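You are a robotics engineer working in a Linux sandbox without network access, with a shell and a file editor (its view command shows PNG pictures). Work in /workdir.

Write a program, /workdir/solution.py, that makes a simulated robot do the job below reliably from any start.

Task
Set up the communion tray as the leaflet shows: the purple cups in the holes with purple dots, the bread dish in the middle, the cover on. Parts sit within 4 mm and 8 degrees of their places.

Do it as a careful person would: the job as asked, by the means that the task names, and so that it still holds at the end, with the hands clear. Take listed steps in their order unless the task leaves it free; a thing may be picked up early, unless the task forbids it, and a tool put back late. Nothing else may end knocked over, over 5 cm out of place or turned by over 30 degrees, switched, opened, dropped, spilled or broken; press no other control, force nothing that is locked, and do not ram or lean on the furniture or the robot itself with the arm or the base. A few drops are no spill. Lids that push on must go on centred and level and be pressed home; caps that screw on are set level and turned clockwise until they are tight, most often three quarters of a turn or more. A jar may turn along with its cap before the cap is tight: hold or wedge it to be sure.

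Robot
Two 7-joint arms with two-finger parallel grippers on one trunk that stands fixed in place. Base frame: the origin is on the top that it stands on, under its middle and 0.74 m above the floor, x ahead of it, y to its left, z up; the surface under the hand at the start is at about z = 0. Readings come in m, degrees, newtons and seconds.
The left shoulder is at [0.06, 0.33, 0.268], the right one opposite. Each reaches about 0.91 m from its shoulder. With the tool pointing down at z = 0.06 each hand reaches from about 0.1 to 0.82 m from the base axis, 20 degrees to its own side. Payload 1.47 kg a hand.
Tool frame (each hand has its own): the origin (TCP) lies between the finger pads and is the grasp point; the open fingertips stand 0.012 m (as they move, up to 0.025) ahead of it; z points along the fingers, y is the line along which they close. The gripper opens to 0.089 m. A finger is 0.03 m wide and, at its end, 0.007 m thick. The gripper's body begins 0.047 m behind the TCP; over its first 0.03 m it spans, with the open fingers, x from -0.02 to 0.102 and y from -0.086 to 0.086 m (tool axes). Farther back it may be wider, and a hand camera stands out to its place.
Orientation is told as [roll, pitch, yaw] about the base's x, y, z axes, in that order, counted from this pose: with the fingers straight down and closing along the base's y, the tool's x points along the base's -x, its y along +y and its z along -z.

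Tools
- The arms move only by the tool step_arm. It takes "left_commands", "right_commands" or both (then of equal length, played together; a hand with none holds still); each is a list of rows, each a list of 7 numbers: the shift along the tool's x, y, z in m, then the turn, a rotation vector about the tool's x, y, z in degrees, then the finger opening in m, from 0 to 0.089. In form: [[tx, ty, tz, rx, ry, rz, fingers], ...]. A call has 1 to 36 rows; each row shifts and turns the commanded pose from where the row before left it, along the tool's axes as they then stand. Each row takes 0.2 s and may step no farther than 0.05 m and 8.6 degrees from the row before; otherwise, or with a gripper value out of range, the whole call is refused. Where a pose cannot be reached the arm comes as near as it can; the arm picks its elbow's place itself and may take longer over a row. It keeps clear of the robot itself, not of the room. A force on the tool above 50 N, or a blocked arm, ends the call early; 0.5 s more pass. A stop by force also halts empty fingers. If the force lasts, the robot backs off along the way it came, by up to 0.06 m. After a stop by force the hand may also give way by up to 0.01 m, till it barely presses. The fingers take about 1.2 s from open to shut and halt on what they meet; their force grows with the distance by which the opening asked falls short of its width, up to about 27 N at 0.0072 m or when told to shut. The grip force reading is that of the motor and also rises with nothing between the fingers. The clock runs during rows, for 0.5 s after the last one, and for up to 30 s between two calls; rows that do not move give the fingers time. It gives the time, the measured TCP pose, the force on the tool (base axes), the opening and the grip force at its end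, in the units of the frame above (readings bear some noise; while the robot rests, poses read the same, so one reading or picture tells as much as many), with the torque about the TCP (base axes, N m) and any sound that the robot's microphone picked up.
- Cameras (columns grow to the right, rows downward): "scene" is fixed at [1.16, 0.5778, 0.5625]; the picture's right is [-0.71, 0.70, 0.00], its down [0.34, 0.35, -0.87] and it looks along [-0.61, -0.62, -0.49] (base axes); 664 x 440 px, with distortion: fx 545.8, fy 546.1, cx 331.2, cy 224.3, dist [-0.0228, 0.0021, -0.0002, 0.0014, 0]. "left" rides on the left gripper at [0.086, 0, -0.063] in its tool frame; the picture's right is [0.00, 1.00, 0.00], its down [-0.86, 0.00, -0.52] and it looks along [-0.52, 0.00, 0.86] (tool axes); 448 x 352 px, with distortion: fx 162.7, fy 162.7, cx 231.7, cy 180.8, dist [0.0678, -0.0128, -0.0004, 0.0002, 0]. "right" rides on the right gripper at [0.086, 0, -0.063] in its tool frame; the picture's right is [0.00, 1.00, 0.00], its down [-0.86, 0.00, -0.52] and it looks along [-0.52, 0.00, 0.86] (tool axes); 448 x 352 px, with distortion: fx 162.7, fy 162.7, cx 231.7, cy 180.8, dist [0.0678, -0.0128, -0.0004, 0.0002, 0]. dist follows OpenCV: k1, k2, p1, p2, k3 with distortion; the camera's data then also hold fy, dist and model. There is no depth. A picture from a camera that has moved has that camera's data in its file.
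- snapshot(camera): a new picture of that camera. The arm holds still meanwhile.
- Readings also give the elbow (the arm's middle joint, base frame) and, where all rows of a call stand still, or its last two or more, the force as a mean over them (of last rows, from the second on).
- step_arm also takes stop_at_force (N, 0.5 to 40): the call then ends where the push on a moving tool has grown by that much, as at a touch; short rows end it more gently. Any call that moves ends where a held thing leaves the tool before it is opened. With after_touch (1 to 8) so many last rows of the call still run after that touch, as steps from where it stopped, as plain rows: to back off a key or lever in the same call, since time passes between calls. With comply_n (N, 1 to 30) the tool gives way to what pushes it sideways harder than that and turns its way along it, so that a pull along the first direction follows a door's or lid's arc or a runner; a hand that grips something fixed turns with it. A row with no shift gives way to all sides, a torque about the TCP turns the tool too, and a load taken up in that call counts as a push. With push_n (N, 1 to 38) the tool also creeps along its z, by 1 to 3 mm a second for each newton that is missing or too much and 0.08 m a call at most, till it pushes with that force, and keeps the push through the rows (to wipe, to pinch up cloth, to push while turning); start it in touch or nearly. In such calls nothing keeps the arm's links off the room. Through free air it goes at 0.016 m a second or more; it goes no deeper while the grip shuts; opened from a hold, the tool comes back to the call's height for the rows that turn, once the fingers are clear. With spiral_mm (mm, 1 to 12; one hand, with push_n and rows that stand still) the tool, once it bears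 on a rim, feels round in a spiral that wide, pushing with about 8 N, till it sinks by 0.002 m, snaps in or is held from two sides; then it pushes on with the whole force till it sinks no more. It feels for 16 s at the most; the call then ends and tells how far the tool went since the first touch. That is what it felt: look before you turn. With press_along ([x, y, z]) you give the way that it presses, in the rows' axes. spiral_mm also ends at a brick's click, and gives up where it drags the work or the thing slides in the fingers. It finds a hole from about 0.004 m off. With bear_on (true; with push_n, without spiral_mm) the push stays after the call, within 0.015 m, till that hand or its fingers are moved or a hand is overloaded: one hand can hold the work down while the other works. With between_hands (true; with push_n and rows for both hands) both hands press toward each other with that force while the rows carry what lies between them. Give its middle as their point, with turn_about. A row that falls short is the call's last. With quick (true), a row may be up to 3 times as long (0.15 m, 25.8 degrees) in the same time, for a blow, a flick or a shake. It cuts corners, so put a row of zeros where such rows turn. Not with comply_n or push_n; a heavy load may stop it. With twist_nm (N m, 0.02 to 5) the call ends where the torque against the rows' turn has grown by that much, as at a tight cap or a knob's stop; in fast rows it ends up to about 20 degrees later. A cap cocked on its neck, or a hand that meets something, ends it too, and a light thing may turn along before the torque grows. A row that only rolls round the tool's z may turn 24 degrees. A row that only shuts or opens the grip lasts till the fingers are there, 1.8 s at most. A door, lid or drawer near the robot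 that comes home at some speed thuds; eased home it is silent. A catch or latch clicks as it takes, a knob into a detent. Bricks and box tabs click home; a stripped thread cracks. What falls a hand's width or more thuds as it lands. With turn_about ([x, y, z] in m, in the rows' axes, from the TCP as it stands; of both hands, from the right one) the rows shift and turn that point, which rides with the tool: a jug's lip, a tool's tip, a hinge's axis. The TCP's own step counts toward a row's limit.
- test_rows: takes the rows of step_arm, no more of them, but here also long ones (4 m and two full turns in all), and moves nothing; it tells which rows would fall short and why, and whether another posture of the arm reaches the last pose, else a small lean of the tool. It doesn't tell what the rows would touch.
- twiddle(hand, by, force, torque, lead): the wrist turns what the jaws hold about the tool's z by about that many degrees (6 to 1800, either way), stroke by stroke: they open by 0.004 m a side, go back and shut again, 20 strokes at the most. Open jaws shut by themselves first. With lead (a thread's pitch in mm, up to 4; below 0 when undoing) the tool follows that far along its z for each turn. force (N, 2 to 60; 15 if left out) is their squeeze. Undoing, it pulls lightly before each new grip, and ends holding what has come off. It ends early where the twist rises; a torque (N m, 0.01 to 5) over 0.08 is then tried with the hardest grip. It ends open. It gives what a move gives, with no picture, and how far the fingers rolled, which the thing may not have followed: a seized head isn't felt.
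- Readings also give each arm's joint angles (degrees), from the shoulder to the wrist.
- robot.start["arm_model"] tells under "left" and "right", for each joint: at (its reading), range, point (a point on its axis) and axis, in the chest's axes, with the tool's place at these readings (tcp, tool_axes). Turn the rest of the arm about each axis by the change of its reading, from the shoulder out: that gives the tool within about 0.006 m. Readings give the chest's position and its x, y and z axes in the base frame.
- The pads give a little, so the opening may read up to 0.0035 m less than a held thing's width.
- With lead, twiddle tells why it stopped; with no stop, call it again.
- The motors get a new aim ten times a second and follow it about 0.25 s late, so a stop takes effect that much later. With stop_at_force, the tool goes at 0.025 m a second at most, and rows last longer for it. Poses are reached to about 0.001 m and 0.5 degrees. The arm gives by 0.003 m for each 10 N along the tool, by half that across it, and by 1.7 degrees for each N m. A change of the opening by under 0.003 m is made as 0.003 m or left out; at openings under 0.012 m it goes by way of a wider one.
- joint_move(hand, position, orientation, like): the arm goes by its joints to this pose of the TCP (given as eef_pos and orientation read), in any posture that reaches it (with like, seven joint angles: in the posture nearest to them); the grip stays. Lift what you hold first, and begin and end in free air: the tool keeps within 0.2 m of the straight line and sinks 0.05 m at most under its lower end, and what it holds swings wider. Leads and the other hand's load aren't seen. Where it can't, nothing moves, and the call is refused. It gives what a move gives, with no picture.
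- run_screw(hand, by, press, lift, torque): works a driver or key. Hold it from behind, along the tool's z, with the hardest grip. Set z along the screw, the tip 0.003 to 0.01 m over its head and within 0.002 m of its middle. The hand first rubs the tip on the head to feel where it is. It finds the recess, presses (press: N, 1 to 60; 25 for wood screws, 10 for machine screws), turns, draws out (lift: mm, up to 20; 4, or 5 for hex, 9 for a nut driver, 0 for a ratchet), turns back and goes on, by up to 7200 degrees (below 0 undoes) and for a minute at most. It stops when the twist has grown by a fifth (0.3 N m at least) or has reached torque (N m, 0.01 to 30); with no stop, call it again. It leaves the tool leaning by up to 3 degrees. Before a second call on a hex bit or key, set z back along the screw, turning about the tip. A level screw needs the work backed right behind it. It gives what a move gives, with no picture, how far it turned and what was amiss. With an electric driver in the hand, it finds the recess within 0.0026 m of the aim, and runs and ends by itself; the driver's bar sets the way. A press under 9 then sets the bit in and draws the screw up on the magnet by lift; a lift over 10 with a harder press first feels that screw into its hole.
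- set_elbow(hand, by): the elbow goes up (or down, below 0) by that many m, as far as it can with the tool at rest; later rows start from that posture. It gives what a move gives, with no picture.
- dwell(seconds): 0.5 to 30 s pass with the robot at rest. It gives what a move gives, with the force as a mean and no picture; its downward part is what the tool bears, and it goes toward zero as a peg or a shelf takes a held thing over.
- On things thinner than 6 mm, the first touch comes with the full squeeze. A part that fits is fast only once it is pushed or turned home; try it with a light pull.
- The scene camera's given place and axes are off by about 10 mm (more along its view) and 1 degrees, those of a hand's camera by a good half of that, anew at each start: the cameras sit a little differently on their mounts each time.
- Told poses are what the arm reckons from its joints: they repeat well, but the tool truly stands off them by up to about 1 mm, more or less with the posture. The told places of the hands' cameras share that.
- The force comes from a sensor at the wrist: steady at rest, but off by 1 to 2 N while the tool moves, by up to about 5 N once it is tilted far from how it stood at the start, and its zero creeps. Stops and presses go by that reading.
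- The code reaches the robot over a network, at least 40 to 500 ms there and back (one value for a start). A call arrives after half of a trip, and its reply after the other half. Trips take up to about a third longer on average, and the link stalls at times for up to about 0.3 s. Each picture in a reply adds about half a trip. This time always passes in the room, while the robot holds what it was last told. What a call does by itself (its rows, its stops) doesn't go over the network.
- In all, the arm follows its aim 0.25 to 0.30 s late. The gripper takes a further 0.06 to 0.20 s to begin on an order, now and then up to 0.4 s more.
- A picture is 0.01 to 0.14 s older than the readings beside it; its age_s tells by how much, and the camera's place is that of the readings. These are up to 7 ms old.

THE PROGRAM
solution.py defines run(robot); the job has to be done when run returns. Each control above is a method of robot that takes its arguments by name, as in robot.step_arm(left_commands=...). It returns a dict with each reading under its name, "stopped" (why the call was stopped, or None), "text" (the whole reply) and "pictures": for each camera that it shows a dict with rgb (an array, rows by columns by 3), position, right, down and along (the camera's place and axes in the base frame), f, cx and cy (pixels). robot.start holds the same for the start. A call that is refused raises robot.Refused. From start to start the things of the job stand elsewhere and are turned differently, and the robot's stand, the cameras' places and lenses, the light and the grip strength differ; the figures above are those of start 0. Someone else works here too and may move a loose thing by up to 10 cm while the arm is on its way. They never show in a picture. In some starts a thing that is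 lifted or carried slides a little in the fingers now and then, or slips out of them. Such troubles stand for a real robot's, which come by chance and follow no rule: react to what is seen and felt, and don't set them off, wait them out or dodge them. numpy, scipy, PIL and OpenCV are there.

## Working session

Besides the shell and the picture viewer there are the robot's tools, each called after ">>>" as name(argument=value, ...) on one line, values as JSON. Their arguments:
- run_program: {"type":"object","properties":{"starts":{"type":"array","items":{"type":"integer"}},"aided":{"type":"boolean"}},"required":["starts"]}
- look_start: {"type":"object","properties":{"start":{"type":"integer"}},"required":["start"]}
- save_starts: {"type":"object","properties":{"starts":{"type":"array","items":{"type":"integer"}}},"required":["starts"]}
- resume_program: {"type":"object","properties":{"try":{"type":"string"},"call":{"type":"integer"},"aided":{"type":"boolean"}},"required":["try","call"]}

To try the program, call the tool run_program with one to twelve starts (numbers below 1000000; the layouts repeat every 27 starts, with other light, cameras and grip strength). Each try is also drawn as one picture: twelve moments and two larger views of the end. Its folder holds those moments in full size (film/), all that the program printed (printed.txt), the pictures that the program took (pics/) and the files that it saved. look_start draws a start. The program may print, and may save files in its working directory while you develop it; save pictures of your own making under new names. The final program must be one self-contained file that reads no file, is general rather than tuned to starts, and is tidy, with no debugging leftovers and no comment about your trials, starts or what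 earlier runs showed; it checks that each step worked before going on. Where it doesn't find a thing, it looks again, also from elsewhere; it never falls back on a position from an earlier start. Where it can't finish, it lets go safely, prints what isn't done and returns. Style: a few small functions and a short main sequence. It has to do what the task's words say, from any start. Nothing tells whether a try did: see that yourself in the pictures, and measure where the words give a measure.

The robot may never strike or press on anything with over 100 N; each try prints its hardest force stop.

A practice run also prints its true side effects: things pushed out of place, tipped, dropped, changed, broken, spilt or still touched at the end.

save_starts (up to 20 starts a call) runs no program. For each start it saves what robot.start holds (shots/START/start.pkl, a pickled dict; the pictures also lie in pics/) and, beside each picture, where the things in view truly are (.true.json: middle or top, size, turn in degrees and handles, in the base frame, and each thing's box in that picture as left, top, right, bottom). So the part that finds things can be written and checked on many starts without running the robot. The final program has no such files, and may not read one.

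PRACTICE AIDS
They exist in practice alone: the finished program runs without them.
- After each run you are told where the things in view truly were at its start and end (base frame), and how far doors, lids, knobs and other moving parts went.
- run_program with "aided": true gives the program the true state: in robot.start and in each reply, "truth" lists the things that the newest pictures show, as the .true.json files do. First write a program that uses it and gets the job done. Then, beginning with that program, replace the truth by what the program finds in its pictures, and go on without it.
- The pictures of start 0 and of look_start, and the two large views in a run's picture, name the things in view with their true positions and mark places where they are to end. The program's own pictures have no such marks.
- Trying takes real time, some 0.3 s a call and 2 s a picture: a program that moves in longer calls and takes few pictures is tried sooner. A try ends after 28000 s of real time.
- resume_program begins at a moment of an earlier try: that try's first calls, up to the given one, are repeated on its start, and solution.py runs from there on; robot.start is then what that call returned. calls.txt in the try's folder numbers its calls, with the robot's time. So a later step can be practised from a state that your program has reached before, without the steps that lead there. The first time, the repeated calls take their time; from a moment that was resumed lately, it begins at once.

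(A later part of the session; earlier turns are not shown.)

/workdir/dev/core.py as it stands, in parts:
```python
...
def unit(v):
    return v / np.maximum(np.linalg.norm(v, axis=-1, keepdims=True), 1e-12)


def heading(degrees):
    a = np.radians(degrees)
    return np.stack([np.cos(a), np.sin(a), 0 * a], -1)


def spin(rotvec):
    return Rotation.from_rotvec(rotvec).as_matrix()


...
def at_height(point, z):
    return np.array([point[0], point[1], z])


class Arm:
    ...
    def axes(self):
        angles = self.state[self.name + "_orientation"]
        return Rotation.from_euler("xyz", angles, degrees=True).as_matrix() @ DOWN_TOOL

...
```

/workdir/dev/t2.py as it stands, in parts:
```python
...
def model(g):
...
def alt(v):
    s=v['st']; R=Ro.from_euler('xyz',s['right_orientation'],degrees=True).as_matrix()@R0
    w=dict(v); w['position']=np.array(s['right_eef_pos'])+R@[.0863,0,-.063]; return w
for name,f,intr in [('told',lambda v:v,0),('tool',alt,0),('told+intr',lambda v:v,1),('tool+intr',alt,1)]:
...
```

View /workdir/v/b.png

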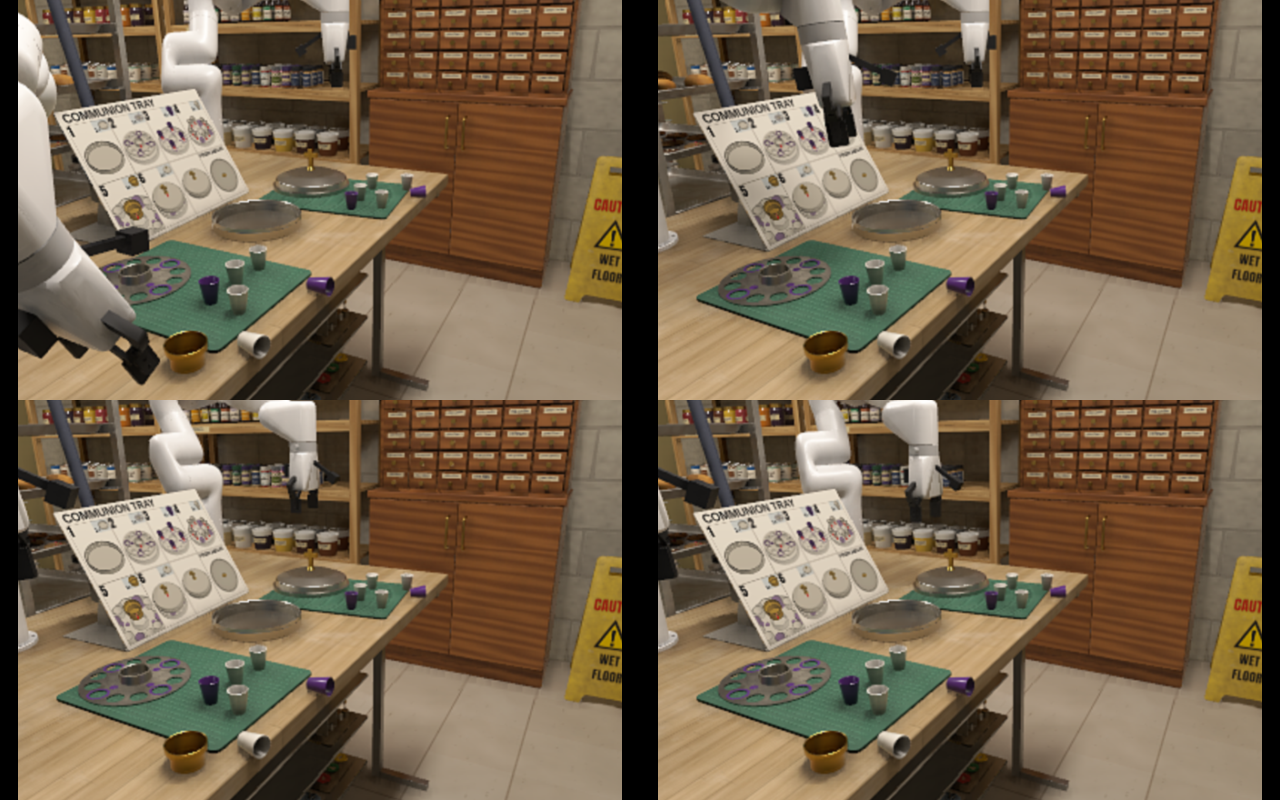

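View /workdir/v/a.png

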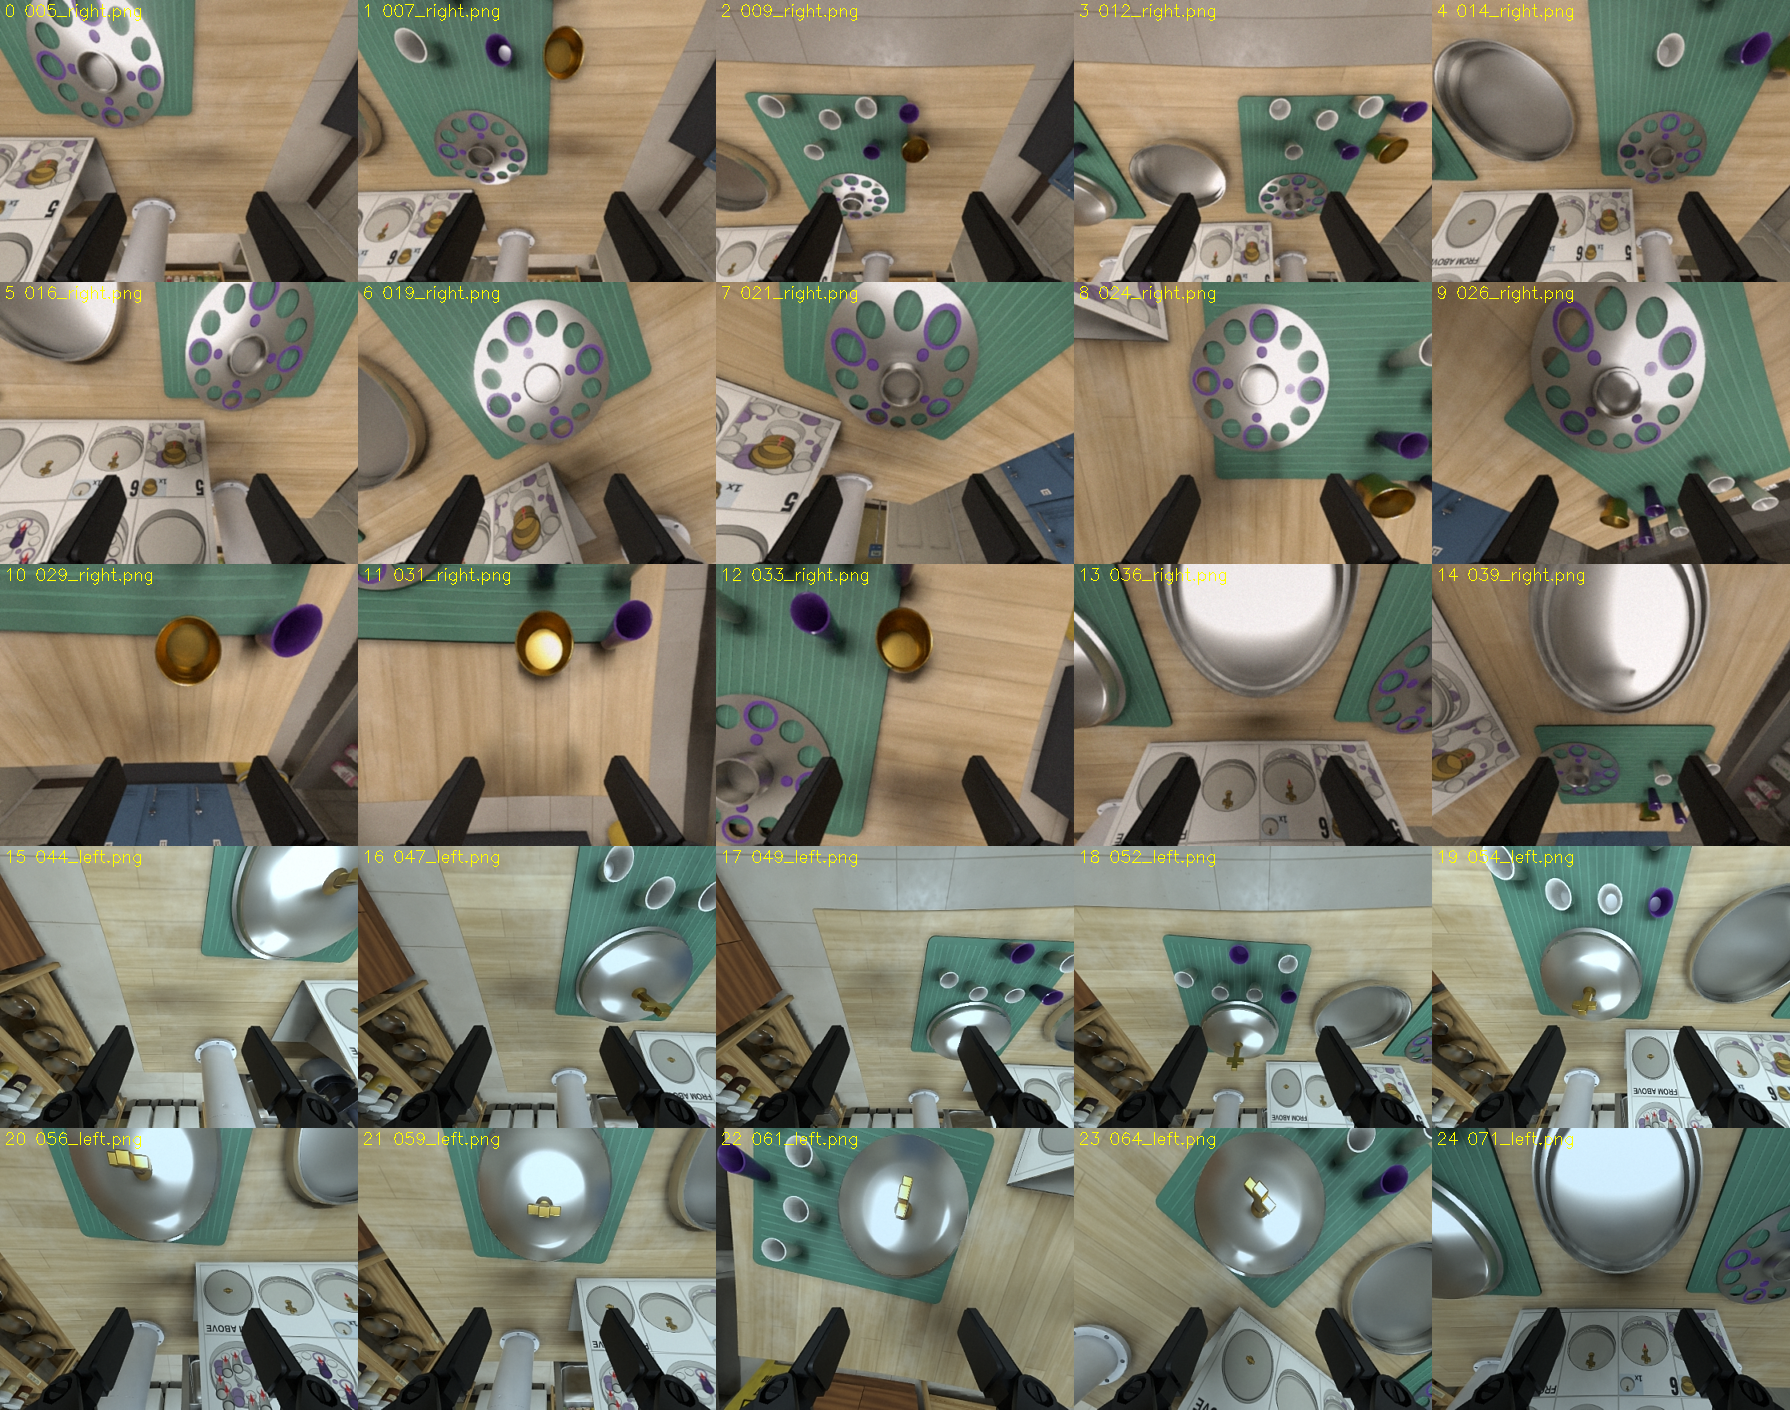

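```bash
cd /workdir/dev; cat > vis.py <<'EOF'


class Camera:
    """A hand camera; mount holds its shift from the TCP and its twist, both in its told axes."""

    def __init__(self, arm, picture):
        self.arm = arm
        self.mount = np.r_[told_axes(picture).T @ (picture["position"] - arm.pos), 0, 0, 0]


def told_axes(picture):
    return np.column_stack([picture["right"], picture["down"], picture["along"]])


class View:
    """One picture of a hand camera, with its edge directions and colours."""

    def __init__(self, arm, picture):
        self.arm, self.picture = arm, picture
        self.tcp, self.tool, self.told = arm.pos, arm.axes, told_axes(picture)
        rgb = picture["rgb"].astype(np.float32)
        self.tone = cv2.GaussianBlur(np.log(rgb + 30), (0, 0), 0.8)
        self.grain = edge_directions(self.tone)
        soft = np.log(cv2.GaussianBlur(rgb, (0, 0), 1.0) + 8)
        self.colour = np.dstack([soft[..., 0] - soft[..., 1], soft[..., 2] - soft[..., 1], soft[..., 1]])
        self.place(arm.mount)

    def place(self, mount):
        self.eye, self.axes = self.tcp + self.told @ mount[:3], self.told @ spin(mount[3:])
        self.last_row = self.project(self.tcp + self.tool @ [0.015, 0, 0.025])[1]

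    def project(self, points):
        local = (points - self.eye) @ self.axes
        depth = np.maximum(local[..., 2], 1e-3)
        x, y = local[..., 0] / depth, local[..., 1] / depth
        p = self.picture
        k1, k2, p1, p2 = p["dist"][:4]
        r2 = np.minimum(x * x + y * y, 4)
        gain = 1 + k1 * r2 + k2 * r2 * r2
        return np.stack([p["f"] * (x * gain + 2 * p1 * x * y + p2 * (r2 + 2 * x * x)) + p["cx"],
                         p["fy"] * (y * gain + 2 * p2 * x * y + p1 * (r2 + 2 * y * y)) + p["cy"]], -1)

    def shows(self, uv):
        """Which pixels lie in the picture, ahead of the fingertips."""
        u, v = uv[..., 0], uv[..., 1]
        return (u > 3) & (u < self.tone.shape[1] - 4) & (v > 3) & (v < self.last_row)


def sample(image, uv):
    flat = np.clip(uv, -9, 9999).reshape(-1, 2).astype(np.float32)
    padded = np.zeros((-(-len(flat) // 512) * 512, 2), np.float32)
    padded[:len(flat)] = flat
    out = cv2.remap(image, padded.reshape(-1, 512, 2), None, cv2.INTER_LINEAR, borderMode=cv2.BORDER_REPLICATE)
    return out.reshape(len(padded), -1)[:len(flat)].reshape(*uv.shape[:-1], *image.shape[2:])


def edge_directions(tone):
    """Per pixel the doubled angle of the gradient as a vector, of length near 1 on a clear edge."""
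    gx, gy = (cv2.Sobel(tone, cv2.CV_32F, dx, 1 - dx, scale=0.125) for dx in (1, 0))
    xx, yy, xy = ((a * b).sum(2) for a, b in ((gx, gx), (gy, gy), (gx, gy)))
    floor = 0.03 ** 2 + 2 * np.median(xx + yy)
    return np.dstack([xx - yy, 2 * xy]) / (xx + yy + floor)[..., None].astype(np.float32)


def circle(radius, height, count, centre=(0, 0, 0)):
    """Points and tangents of a level circle, as an array of count by 2 by 3."""
    angles = np.arange(count) * 360 / count
    return np.stack([at_height(centre, height) + radius * heading(angles), heading(angles + 90)], 1)


def pixels_and_normals(view, points, tangents):
    uv = view.project(points)
    along = unit(view.project(points + 1e-4 * tangents) - uv)
    return uv, along[..., ::-1] * [1, -1]


def nearest_edges(view, points, tangents, reach):
    """For outline points, the strongest edge across the outline within reach pixels."""
    uv, normal = pixels_and_normals(view, points, tangents)
    steps = np.arange(-reach - 0.5, reach + 0.6, 0.25)
    profile = sample(view.tone, uv[:, None] + steps[:, None] * normal[:, None])
    rise, steps = np.linalg.norm(profile[:, 4:] - profile[:, :-4], axis=2), steps[2:-2]
    rise = ndimage.gaussian_filter1d(rise, 1.5, axis=1)
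    peaks = np.zeros_like(rise)
    peaks[:, 1:-1] = rise[:, 1:-1] * ((rise[:, 1:-1] >= rise[:, 2:]) & (rise[:, 1:-1] >= rise[:, :-2]))
    best = (np.minimum(peaks, 0.25) * np.exp(-(steps / reach) ** 2)).argmax(1)
    good = view.shows(uv) & (peaks[np.arange(len(uv)), best] > 0.025)
    return good, uv + steps[best, None] * normal, normal
EOF
cat > dv.py <<'EOF'
import pickle,glob,sys
import numpy as np
np.set_printoptions(precision=4,suppress=True,linewidth=200)
def load(run,S):
    """views of a logged run; S is the namespace of the solution"""
    L=pickle.load(open(glob.glob(f'/workdir/runs/{run}/log.pkl')[0],'rb'))
    st=dict(L[0][2]); arms={h:S['Arm'](None,st,h) for h in('left','right')}
    for h,a in arms.items():
        p=st['pictures'][h]; a.mount=np.r_[S['told_axes'](p).T@(p['position']-a.pos),0,0,0]
    V=[]
    for i,(name,k,out) in enumerate(L[1:],1):
        if name=='snapshot':
            if k['camera']!='scene':
                v=S['View'](arms[k['camera']],out['pictures'][k['camera']]); v.truth=out.get('truth'); v.call=i; v.gap=arms[k['camera']].gap; V.append(v)
        elif name!='test_rows': st.update(out)
    return V,arms,L[0][2].get('truth')
EOF
cat > t3.py <<'EOF'
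from dv import *
exec(open('core.py').read()+open('vis.py').read())
def insert_model():
    c=[circle(.0925,0,72)]
    for k in range(12):
        u=heading(30.*k)
        c+=[circle(.0138,0,20,.07*u)] if k%3 else [circle(.018,0,28,.07*u),circle(.0069,0,12,.042*u)]
    return np.vstack(c)
def gfit(views,model,x,reaches,mount=False):
    for reach in reaches:
        if mount:
            for v in views: v.place(x[-6:])
        M=model(x); E=[nearest_edges(v,M[:,0],M[:,1],reach) for v in views]
        def res(x):
            P=model(x)[:,0]
            if mount:
                for v in views: v.place(x[-6:])
            return np.concatenate([((v.project(P[g])-e[g])*n[g]).sum(1) for v,(g,e,n) in zip(views,E)])
        r=least_squares(res,x,loss='cauchy',f_scale=reach/4,x_scale=.001,max_nfev=15); x=r.x
    return x,np.median(abs(r.fun)),len(r.fun)
def posed(M,p,R): return np.stack([M[:,0]@R.T+p,M[:,1]@R.T],1)
IM=insert_model()
mounts={}
for s in (0,4,13,19):
    V,arms,T=load(f'007_start{s}',globals())
    tn=lambda n:[o for o in T if o['name']==n]
    o=tn('cup insert')[0]; p=at_height(o['centre'],.009)
    VR=[v for v in V if v.arm.name=='right']
    x=np.r_[p,0,0,np.radians(o['yaw']),arms['right'].mount]
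    x,m,n=gfit(VR[6:10],lambda x:posed(IM,x[:3],spin(x[3:6])),x,[12,10,8,6,6,4,4,3,2,2],True)
    print(s,'insert',(x[:3]-p)*1000,np.degrees(x[3:6]),o['yaw'],'mount',(x[6:]-arms['right'].mount)*1000,m,n)
    mounts[s,'right']=x[6:]
    if m>.4: continue
    for v in VR: v.place(x[6:])
    for o in tn('communion cup'):
        if o['centre'][1]<0 and o['tilt']==0:
            vs=[v for v in VR if np.linalg.norm((v.eye-o['centre'])[:2])<.13]
            x0=np.r_[o['centre'][:2],o['foot_top_z'][1],.016]
            y,m,n=gfit(vs,lambda x:circle(x[3],x[2],32,x),x0,[2,1.5,1.5]); print('  cup',(y-x0)*1000,round(m,2),n)
    o=tn('communion tray')[0]
    for r in (.0975,.095):
        x0=np.r_[o['centre'][:2],.028,r]
        y,m,n=gfit(VR[13:15]+VR[3:5],lambda x:circle(x[3],x[2],120,x),x0,[1.5,1.5,1.5]); print('  tray',r,(y-x0)*1000,round(m,2),n)
    o=tn('bread dish')[0]
    x0=np.r_[o['centre'][:2],o['centre'][2]+.016,0,0,.028]
    y,m,n=gfit(VR[10:13],lambda x:posed(circle(x[5],0,48),x[:3],spin([x[3],x[4],0])),x0,[6,4,3,2,1.5,1.5]); ax=spin([y[3],y[4],0])[:,2]; print('  dish',(y[:3]-.016*ax-o['centre'])*1000,np.degrees(np.hypot(*y[3:5])),o['tilt'],y[5],round(m,2),n)
pickle.dump(mounts,open('mounts.pkl','wb'))
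EOF
time python3 t3.py
```

```text
0 insert [-0.556  -0.2414  0.8124] [  0.2783   0.0549 -49.9021] -49.0 mount [ -3.3827   2.8412  -9.4887   0.1715 -14.3822  10.6803] 0.2545232218204594 1530
  cup [ -40.1882  -35.7394 -123.4323    5.4819] 0.05 42
  cup [ -47.5241    2.3873 -148.8197   12.1626] 0.05 45
  cup [ 1.172  -0.0982 -0.481   0.6085] 0.23 64
  cup [-0.6125 -0.4727  0.114  -0.1219] 0.25 57
  cup [  119.7213    19.751  -1788.4653   132.2364] 0.19 32
  cup [  32.6691 -145.0468 -502.8341   37.8295] 0.05 32
  tray 0.0975 [ 0.5477 -1.0895  1.0478 -0.4519] 0.32 226
  tray 0.095 [-0.601   1.3199 -0.202   0.4635] 0.31 205
  dish [ 0.3965  0.5531 -0.8511] 14.549174926345481 12 0.02679036777790686 0.27 138
4 insert [ 0.9667 -0.0318 -0.0179] [ 0.0806 -0.2609 -4.3511] -5.0 mount [-1.585  -7.1998 12.873  19.1189 16.0964 -2.325 ] 0.24791962509420132 1536
  cup [-0.1054  0.4661  0.7358 -0.2795] 0.24 69
  cup [-130.3443  -84.4397 -498.8401   41.9613] 0.02 32Traceback (most recent call last):
  File "/workdir/dev/t3.py", line 39, in <module>
    y,m,n=gfit(vs,lambda x:circle(x[3],x[2],32,x),x0,[2,1.5,1.5]); print('  cup',(y-x0)*1000,round(m,2),n)
          ~~~~^^^^^^^^^^^^^^^^^^^^^^^^^^^^^^^^^^^^^^^^^^^^^^^^^^^
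  File "/workdir/dev/t3.py", line 19, in gfit
    r=least_squares(res,x,loss='cauchy',f_scale=reach/4,x_scale=.001,max_nfev=15); x=r.x
    return func(*args, **kwargs)
    vector_fun = VectorFunction(
        fun_wrapped,
    ...<6 lines>...
        workers=workers
    )
    self._update_fun()
    ~~~~~~~~~~~~~~~~^^
    self.f = self.fun_wrapped(xp_copy(self.x))
             ~~~~~~~~~~~~~~~~^^^^^^^^^^^^^^^^^
    return np.atleast_1d(self.fun(x))
                         ~~~~~~~~^^^
    return self.f(x, *self.args, **self.kwargs)
           ~~~~~~^^^^^^^^^^^^^^^^^^^^^^^^^^^^^^
  File "/workdir/dev/t3.py", line 18, in res
    return np.concatenate([((v.project(P[g])-e[g])*n[g]).sum(1) for v,(g,e,n) in zip(views,E)])
           ~~~~~~~~~~~~~~^^^^^^^^^^^^^^^^^^^^^^^^^^^^^^^^^^^^^^^^^^^^^^^^^^^^^^^^^^^^^^^^^^^^^^
ValueError: need at least one array to concatenate

real	0m1.663s
user	0m2.247s
sys	0m0.187s
```

```bash
cd /workdir && ls -la . dev runs shots | head -100 && cat dev/core.py && cat dev/vis.py
```

```text
.:
total 40
drwxr-xr-x  8 agent agent 4096 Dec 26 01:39 .
drwxr-xr-x 22 root  root  4096 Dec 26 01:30 ..
drwxr-xr-x  2 agent agent 4096 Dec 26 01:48 dev
drwxr-xr-x  2 agent agent 4096 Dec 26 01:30 pics
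drwxr-xr-x 10 agent agent 4096 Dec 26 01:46 runs
drwxr-xr-x 22 agent agent 4096 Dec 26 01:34 shots
-rw-r--r--  1 agent agent 5094 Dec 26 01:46 solution.py
drwxr-xr-x  3 agent agent 4096 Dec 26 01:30 start0
drwxr-xr-x  2 agent agent 4096 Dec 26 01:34 v

dev:
total 56
drwxr-xr-x 2 agent agent 4096 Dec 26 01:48 .
drwxr-xr-x 8 agent agent 4096 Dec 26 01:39 ..
-rw-r--r-- 1 agent agent 1832 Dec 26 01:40 base.py
-rw-r--r-- 1 agent agent 3039 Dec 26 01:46 core.py
-rw-r--r-- 1 agent agent  176 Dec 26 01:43 d1.npy
-rw-r--r-- 1 agent agent  821 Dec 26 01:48 dv.py
-rw-r--r-- 1 agent agent 1595 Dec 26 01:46 exp.py
-rw-r--r-- 1 agent agent 1259 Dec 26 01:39 g0.py
-rw-r--r-- 1 agent agent  460 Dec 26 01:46 log.py
-rw-r--r-- 1 agent agent  625 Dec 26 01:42 sheet.py
-rw-r--r-- 1 agent agent  339 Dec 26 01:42 t1.py
-rw-r--r-- 1 agent agent 2813 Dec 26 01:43 t2.py
-rw-r--r-- 1 agent agent 2451 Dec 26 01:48 t3.py
-rw-r--r-- 1 agent agent 4066 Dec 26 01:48 vis.py

runs:
total 40
drwxr-xr-x 10 agent agent 4096 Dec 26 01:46 .
drwxr-xr-x  8 agent agent 4096 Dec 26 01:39 ..
drwxr-xr-x  3 agent agent 4096 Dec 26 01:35 003_start13
drwxr-xr-x  4 agent agent 4096 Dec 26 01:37 004_start0
drwxr-xr-x  4 agent agent 4096 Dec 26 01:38 005_start0
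drwxr-xr-x  4 agent agent 4096 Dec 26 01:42 006_start1
drwxr-xr-x  4 agent agent 4096 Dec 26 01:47 007_start0
drwxr-xr-x  4 agent agent 4096 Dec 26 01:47 007_start13
drwxr-xr-x  4 agent agent 4096 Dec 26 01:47 007_start19
drwxr-xr-x  4 agent agent 4096 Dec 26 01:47 007_start4

shots:
total 88
drwxr-xr-x 22 agent agent 4096 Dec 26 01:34 .
drwxr-xr-x  8 agent agent 4096 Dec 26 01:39 ..
drwxr-xr-x  3 agent agent 4096 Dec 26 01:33 0
drwxr-xr-x  3 agent agent 4096 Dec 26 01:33 1
drwxr-xr-x  3 agent agent 4096 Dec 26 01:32 10
drwxr-xr-x  3 agent agent 4096 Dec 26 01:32 11
drwxr-xr-x  3 agent agent 4096 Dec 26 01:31 12
drwxr-xr-x  3 agent agent 4096 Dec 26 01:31 13
drwxr-xr-x  3 agent agent 4096 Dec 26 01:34 14
drwxr-xr-x  3 agent agent 4096 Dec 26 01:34 15
drwxr-xr-x  3 agent agent 4096 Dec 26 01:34 16
drwxr-xr-x  3 agent agent 4096 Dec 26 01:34 17
drwxr-xr-x  3 agent agent 4096 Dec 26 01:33 18
drwxr-xr-x  3 agent agent 4096 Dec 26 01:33 19
drwxr-xr-x  3 agent agent 4096 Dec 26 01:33 2
drwxr-xr-x  3 agent agent 4096 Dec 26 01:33 3
drwxr-xr-x  3 agent agent 4096 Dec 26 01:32 4
drwxr-xr-x  3 agent agent 4096 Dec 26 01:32 5
drwxr-xr-x  3 agent agent 4096 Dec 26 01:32 6
drwxr-xr-x  3 agent agent 4096 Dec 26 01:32 7
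drwxr-xr-x  3 agent agent 4096 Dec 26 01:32 8
drwxr-xr-x  3 agent agent 4096 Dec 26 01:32 9
import cv2
import numpy as np
from scipy import ndimage
from scipy.optimize import least_squares
from scipy.spatial.transform import Rotation

UP = np.array([0.0, 0.0, 1.0])
DOWN_TOOL = np.diag([-1.0, 1.0, -1.0])


def unit(v):
    return v / np.maximum(np.linalg.norm(v, axis=-1, keepdims=True), 1e-12)


def heading(degrees):
    a = np.radians(degrees)
    return np.stack([np.cos(a), np.sin(a), 0 * a], -1)


def spin(rotvec):
    return Rotation.from_rotvec(rotvec).as_matrix()


def swing(axis):
    """Rotation vector of the shortest turn that takes the vertical to this axis."""
    across = np.cross(UP, axis)
    return unit(across + [1e-9, 0, 0]) * np.arctan2(np.linalg.norm(across), axis[2])


def tool_axes(yaw, lean=(0, 0, 0)):
    return spin(lean) @ spin(UP * np.radians(yaw)) @ DOWN_TOOL


def at_height(point, z):
    return np.array([point[0], point[1], z])


class Arm:
    def __init__(self, robot, state, name):
        self.robot, self.state, self.name = robot, state, name
        self.side = 1 if name == "left" else -1
        self.aim, self.aim_axes, self.opening = self.pos, self.axes, 0.089

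    @property
    def pos(self):
        return np.array(self.state[self.name + "_eef_pos"])

    @property
    def axes(self):
        angles = self.state[self.name + "_orientation"]
        return Rotation.from_euler("xyz", angles, degrees=True).as_matrix() @ DOWN_TOOL

    @property
    def gap(self):
        return self.state[self.name + "_finger_gap"]

    def yaw_and_lean(self, axes):
        lean = swing(-axes[:, 2])
        level = spin(-lean) @ axes @ DOWN_TOOL
        yaw = np.degrees(np.arctan2(level[1, 0], level[0, 0]))
        return self.side * ((self.side * yaw + 30) % 360 - 30), lean

    def rows(self, pos, axes, opening):
        (yaw0, lean0), (yaw1, lean1) = self.yaw_and_lean(self.aim_axes), self.yaw_and_lean(axes)
        turn = np.hypot(yaw1 - yaw0, 1.1 * np.degrees(np.linalg.norm(lean1 - lean0)))
        count = int(max(np.linalg.norm(pos - self.aim) / 0.04, turn / 7.5)) + 1
        rows, before = [], self.aim_axes
        for share in np.arange(1, count + 1) / count:
            after = tool_axes(yaw0 + share * (yaw1 - yaw0), lean0 + share * (lean1 - lean0))
            turn = Rotation.from_matrix(before.T @ after).as_rotvec(degrees=True)
            rows.append([*map(float, before.T @ (pos - self.aim) / count), *map(float, turn), float(opening)])
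            before = after
        return rows

    def move(self, pos, axes, opening=None):
        self.opening = self.opening if opening is None else opening
        pos = np.array(pos, float)
        rows = self.rows(pos, axes, self.opening)
        for i in range(0, len(rows), 36):
            self.state.update(self.robot.step_arm(**{self.name + "_commands": rows[i:i + 36]}))
        self.aim, self.aim_axes = pos, axes
        print(self.name[0],self.state['clock'],pos.round(3),round(self.yaw_and_lean(axes)[0]),'err',((self.pos-pos)*1000).round(1),self.state[self.name+'_joint angles'],self.state['stopped'] or '')


class Camera:
    """A hand camera; mount holds its shift from the TCP and its twist, both in its told axes."""

    def __init__(self, arm, picture):
        self.arm = arm
        self.mount = np.r_[told_axes(picture).T @ (picture["position"] - arm.pos), 0, 0, 0]


def told_axes(picture):
    return np.column_stack([picture["right"], picture["down"], picture["along"]])


class View:
    """One picture of a hand camera, with its edge directions and colours."""

    def __init__(self, arm, picture):
        self.arm, self.picture = arm, picture
        self.tcp, self.tool, self.told = arm.pos, arm.axes, told_axes(picture)
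        rgb = picture["rgb"].astype(np.float32)
        self.tone = cv2.GaussianBlur(np.log(rgb + 30), (0, 0), 0.8)
        self.grain = edge_directions(self.tone)
        soft = np.log(cv2.GaussianBlur(rgb, (0, 0), 1.0) + 8)
        self.colour = np.dstack([soft[..., 0] - soft[..., 1], soft[..., 2] - soft[..., 1], soft[..., 1]])
        self.place(arm.mount)

    def place(self, mount):
        self.eye, self.axes = self.tcp + self.told @ mount[:3], self.told @ spin(mount[3:])
        self.last_row = self.project(self.tcp + self.tool @ [0.015, 0, 0.025])[1]

    def project(self, points):
        local = (points - self.eye) @ self.axes
        depth = np.maximum(local[..., 2], 1e-3)
        x, y = local[..., 0] / depth, local[..., 1] / depth
        p = self.picture
        k1, k2, p1, p2 = p["dist"][:4]
        r2 = np.minimum(x * x + y * y, 4)
        gain = 1 + k1 * r2 + k2 * r2 * r2
        return np.stack([p["f"] * (x * gain + 2 * p1 * x * y + p2 * (r2 + 2 * x * x)) + p["cx"],
                         p["fy"] * (y * gain + 2 * p2 * x * y + p1 * (r2 + 2 * y * y)) + p["cy"]], -1)

    def shows(self, uv):
        """Which pixels lie in the picture, ahead of the fingertips."""
        u, v = uv[..., 0], uv[..., 1]
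        return (u > 3) & (u < self.tone.shape[1] - 4) & (v > 3) & (v < self.last_row)


def sample(image, uv):
    flat = np.clip(uv, -9, 9999).reshape(-1, 2).astype(np.float32)
    padded = np.zeros((-(-len(flat) // 512) * 512, 2), np.float32)
    padded[:len(flat)] = flat
    out = cv2.remap(image, padded.reshape(-1, 512, 2), None, cv2.INTER_LINEAR, borderMode=cv2.BORDER_REPLICATE)
    return out.reshape(len(padded), -1)[:len(flat)].reshape(*uv.shape[:-1], *image.shape[2:])


def edge_directions(tone):
    """Per pixel the doubled angle of the gradient as a vector, of length near 1 on a clear edge."""
    gx, gy = (cv2.Sobel(tone, cv2.CV_32F, dx, 1 - dx, scale=0.125) for dx in (1, 0))
    xx, yy, xy = ((a * b).sum(2) for a, b in ((gx, gx), (gy, gy), (gx, gy)))
    floor = 0.03 ** 2 + 2 * np.median(xx + yy)
    return np.dstack([xx - yy, 2 * xy]) / (xx + yy + floor)[..., None].astype(np.float32)


def circle(radius, height, count, centre=(0, 0, 0)):
    """Points and tangents of a level circle, as an array of count by 2 by 3."""
    angles = np.arange(count) * 360 / count
    return np.stack([at_height(centre, height) + radius * heading(angles), heading(angles + 90)], 1)


def pixels_and_normals(view, points, tangents):
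    uv = view.project(points)
    along = unit(view.project(points + 1e-4 * tangents) - uv)
    return uv, along[..., ::-1] * [1, -1]


def nearest_edges(view, points, tangents, reach):
    """For outline points, the strongest edge across the outline within reach pixels."""
    uv, normal = pixels_and_normals(view, points, tangents)
    steps = np.arange(-reach - 0.5, reach + 0.6, 0.25)
    profile = sample(view.tone, uv[:, None] + steps[:, None] * normal[:, None])
    rise, steps = np.linalg.norm(profile[:, 4:] - profile[:, :-4], axis=2), steps[2:-2]
    rise = ndimage.gaussian_filter1d(rise, 1.5, axis=1)
    peaks = np.zeros_like(rise)
    peaks[:, 1:-1] = rise[:, 1:-1] * ((rise[:, 1:-1] >= rise[:, 2:]) & (rise[:, 1:-1] >= rise[:, :-2]))
    best = (np.minimum(peaks, 0.25) * np.exp(-(steps / reach) ** 2)).argmax(1)
    good = view.shows(uv) & (peaks[np.arange(len(uv)), best] > 0.025)
    return good, uv + steps[best, None] * normal, normal
```

```bash
cd /workdir && cat dev/log.py dev/dv.py dev/t3.py dev/exp.py dev/sheet.py
```

```text
import pickle as _pk
class _Log:
    def __init__(s, robot):
        s.r = robot; s.start = robot.start; s.Refused = robot.Refused; s.log = [('start', {}, robot.start)]
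    def __getattr__(s, name):
        def call(**k):
            out = getattr(s.r, name)(**k); s.log.append((name, k, out)); return out
        return call
_run = run
def run(robot):
    L = _Log(robot)
    try:
        _run(L)
    finally:
        _pk.dump(L.log, open('log.pkl', 'wb'))
import pickle,glob,sys
import numpy as np
np.set_printoptions(precision=4,suppress=True,linewidth=200)
def load(run,S):
    """views of a logged run; S is the namespace of the solution"""
    L=pickle.load(open(glob.glob(f'/workdir/runs/{run}/log.pkl')[0],'rb'))
    st=dict(L[0][2]); arms={h:S['Arm'](None,st,h) for h in('left','right')}
    for h,a in arms.items():
        p=st['pictures'][h]; a.mount=np.r_[S['told_axes'](p).T@(p['position']-a.pos),0,0,0]
    V=[]
    for i,(name,k,out) in enumerate(L[1:],1):
        if name=='snapshot':
            if k['camera']!='scene':
                v=S['View'](arms[k['camera']],out['pictures'][k['camera']]); v.truth=out.get('truth'); v.call=i; v.gap=arms[k['camera']].gap; V.append(v)
        elif name!='test_rows': st.update(out)
    return V,arms,L[0][2].get('truth')
from dv import *
exec(open('core.py').read()+open('vis.py').read())
def insert_model():
    c=[circle(.0925,0,72)]
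    for k in range(12):
        u=heading(30.*k)
        c+=[circle(.0138,0,20,.07*u)] if k%3 else [circle(.018,0,28,.07*u),circle(.0069,0,12,.042*u)]
    return np.vstack(c)
def gfit(views,model,x,reaches,mount=False):
    for reach in reaches:
        if mount:
            for v in views: v.place(x[-6:])
        M=model(x); E=[nearest_edges(v,M[:,0],M[:,1],reach) for v in views]
        def res(x):
            P=model(x)[:,0]
            if mount:
                for v in views: v.place(x[-6:])
            return np.concatenate([((v.project(P[g])-e[g])*n[g]).sum(1) for v,(g,e,n) in zip(views,E)])
        r=least_squares(res,x,loss='cauchy',f_scale=reach/4,x_scale=.001,max_nfev=15); x=r.x
    return x,np.median(abs(r.fun)),len(r.fun)
def posed(M,p,R): return np.stack([M[:,0]@R.T+p,M[:,1]@R.T],1)
IM=insert_model()
mounts={}
for s in (0,4,13,19):
    V,arms,T=load(f'007_start{s}',globals())
    tn=lambda n:[o for o in T if o['name']==n]
    o=tn('cup insert')[0]; p=at_height(o['centre'],.009)
    VR=[v for v in V if v.arm.name=='right']
    x=np.r_[p,0,0,np.radians(o['yaw']),arms['right'].mount]
    x,m,n=gfit(VR[6:10],lambda x:posed(IM,x[:3],spin(x[3:6])),x,[12,10,8,6,6,4,4,3,2,2],True)
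    print(s,'insert',(x[:3]-p)*1000,np.degrees(x[3:6]),o['yaw'],'mount',(x[6:]-arms['right'].mount)*1000,m,n)
    mounts[s,'right']=x[6:]
    if m>.4: continue
    for v in VR: v.place(x[6:])
    for o in tn('communion cup'):
        if o['centre'][1]<0 and o['tilt']==0:
            vs=[v for v in VR if np.linalg.norm((v.eye-o['centre'])[:2])<.13]
            x0=np.r_[o['centre'][:2],o['foot_top_z'][1],.016]
            y,m,n=gfit(vs,lambda x:circle(x[3],x[2],32,x),x0,[2,1.5,1.5]); print('  cup',(y-x0)*1000,round(m,2),n)
    o=tn('communion tray')[0]
    for r in (.0975,.095):
        x0=np.r_[o['centre'][:2],.028,r]
        y,m,n=gfit(VR[13:15]+VR[3:5],lambda x:circle(x[3],x[2],120,x),x0,[1.5,1.5,1.5]); print('  tray',r,(y-x0)*1000,round(m,2),n)
    o=tn('bread dish')[0]
    x0=np.r_[o['centre'][:2],o['centre'][2]+.016,0,0,.028]
    y,m,n=gfit(VR[10:13],lambda x:posed(circle(x[5],0,48),x[:3],spin([x[3],x[4],0])),x0,[6,4,3,2,1.5,1.5]); ax=spin([y[3],y[4],0])[:,2]; print('  dish',(y[:3]-.016*ax-o['centre'])*1000,np.degrees(np.hypot(*y[3:5])),o['tilt'],y[5],round(m,2),n)
pickle.dump(mounts,open('mounts.pkl','wb'))

def run(robot):
    st=dict(robot.start); L,R=Arm(robot,st,'left'),Arm(robot,st,'right')
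    T={}
    for o in st['truth']: T.setdefault(o['name'],[]).append(o)
    def look(a,pt,dist,yaw,tilt=0):
        ax=tool_axes(yaw)@spin([0,np.radians(tilt),0])
        a.move(np.array(pt)-ax@[0.07,0,dist-0.063],ax)
        robot.snapshot(camera=a.name)
    for a in (L,R): a.move([0.45,a.side*0.42,0.27],tool_axes(a.side*30))
    for a in (R,L):
        for x,y in [(.42,.42),(.57,.42),(.72,.42),(.72,.2),(.57,.2),(.42,.2)]:
            look(a,[x,a.side*y,0],0.26,a.side*180)
        if a is R:
            p=np.array(T['cup insert'][0]['centre'])
            for yaw,tilt,d in [(-210,15,.2),(-150,-15,.19),(-90,20,.19),(-40,0,.16)]:
                ax=tool_axes(yaw)@spin([0,np.radians(tilt),0])
                a.move(p-ax@[0.045,0,d-0.063],ax); robot.snapshot(camera='right')
            p=np.array(T['bread dish'][0]['centre'])
            for yaw,tilt,d in [(-90,0,.15),(-90,25,.17),(-170,25,.17)]: look(a,p,d,yaw,tilt)
            p=np.array(T['communion tray'][0]['centre'])
            look(a,p-[0.03,0,0],.2,-180); look(a,p,.2,-90)
        else:
            p=np.array(T['tray cover'][0]['centre'])
            look(a,p,.2,180); look(a,p,.19,100,20); look(a,p,.19,220,20)
        a.move(at_height(a.aim,.25),tool_axes(a.side*150))
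        a.move([0.45,a.side*0.42,0.27],tool_axes(a.side*150))
    # left hand on the insert, for calibration data
    R.move([0.4,-0.66,0.3],tool_axes(-90))
    p=np.array(T['communion tray'][0]['centre'])
    look(L,p,.2,180)
    robot.snapshot(camera='scene')
import cv2,numpy as np,glob,sys
run=sys.argv[1]; a,b=int(sys.argv[2]),int(sys.argv[3]); cols=int(sys.argv[4]) if len(sys.argv)>4 else 4
fs=[f for f in sorted(glob.glob(f'/workdir/runs/{run}*/pics/*.png')) if 'scene' not in f and '/000' not in f]
print(len(fs))
s=4/cols
ims=[]
for i,f in list(enumerate(fs))[a:b]:
    im=cv2.resize(cv2.imread(f),None,fx=s,fy=s,interpolation=cv2.INTER_CUBIC)
    cv2.putText(im,f'{i} '+f.split('/')[-1],(4,16),0,0.55,(0,255,255),1); ims.append(im)
while len(ims)%cols: ims.append(ims[0]*0)
cv2.imwrite('/workdir/v/a.png',np.vstack([np.hstack(ims[k:k+cols]) for k in range(0,len(ims),cols)]))
```

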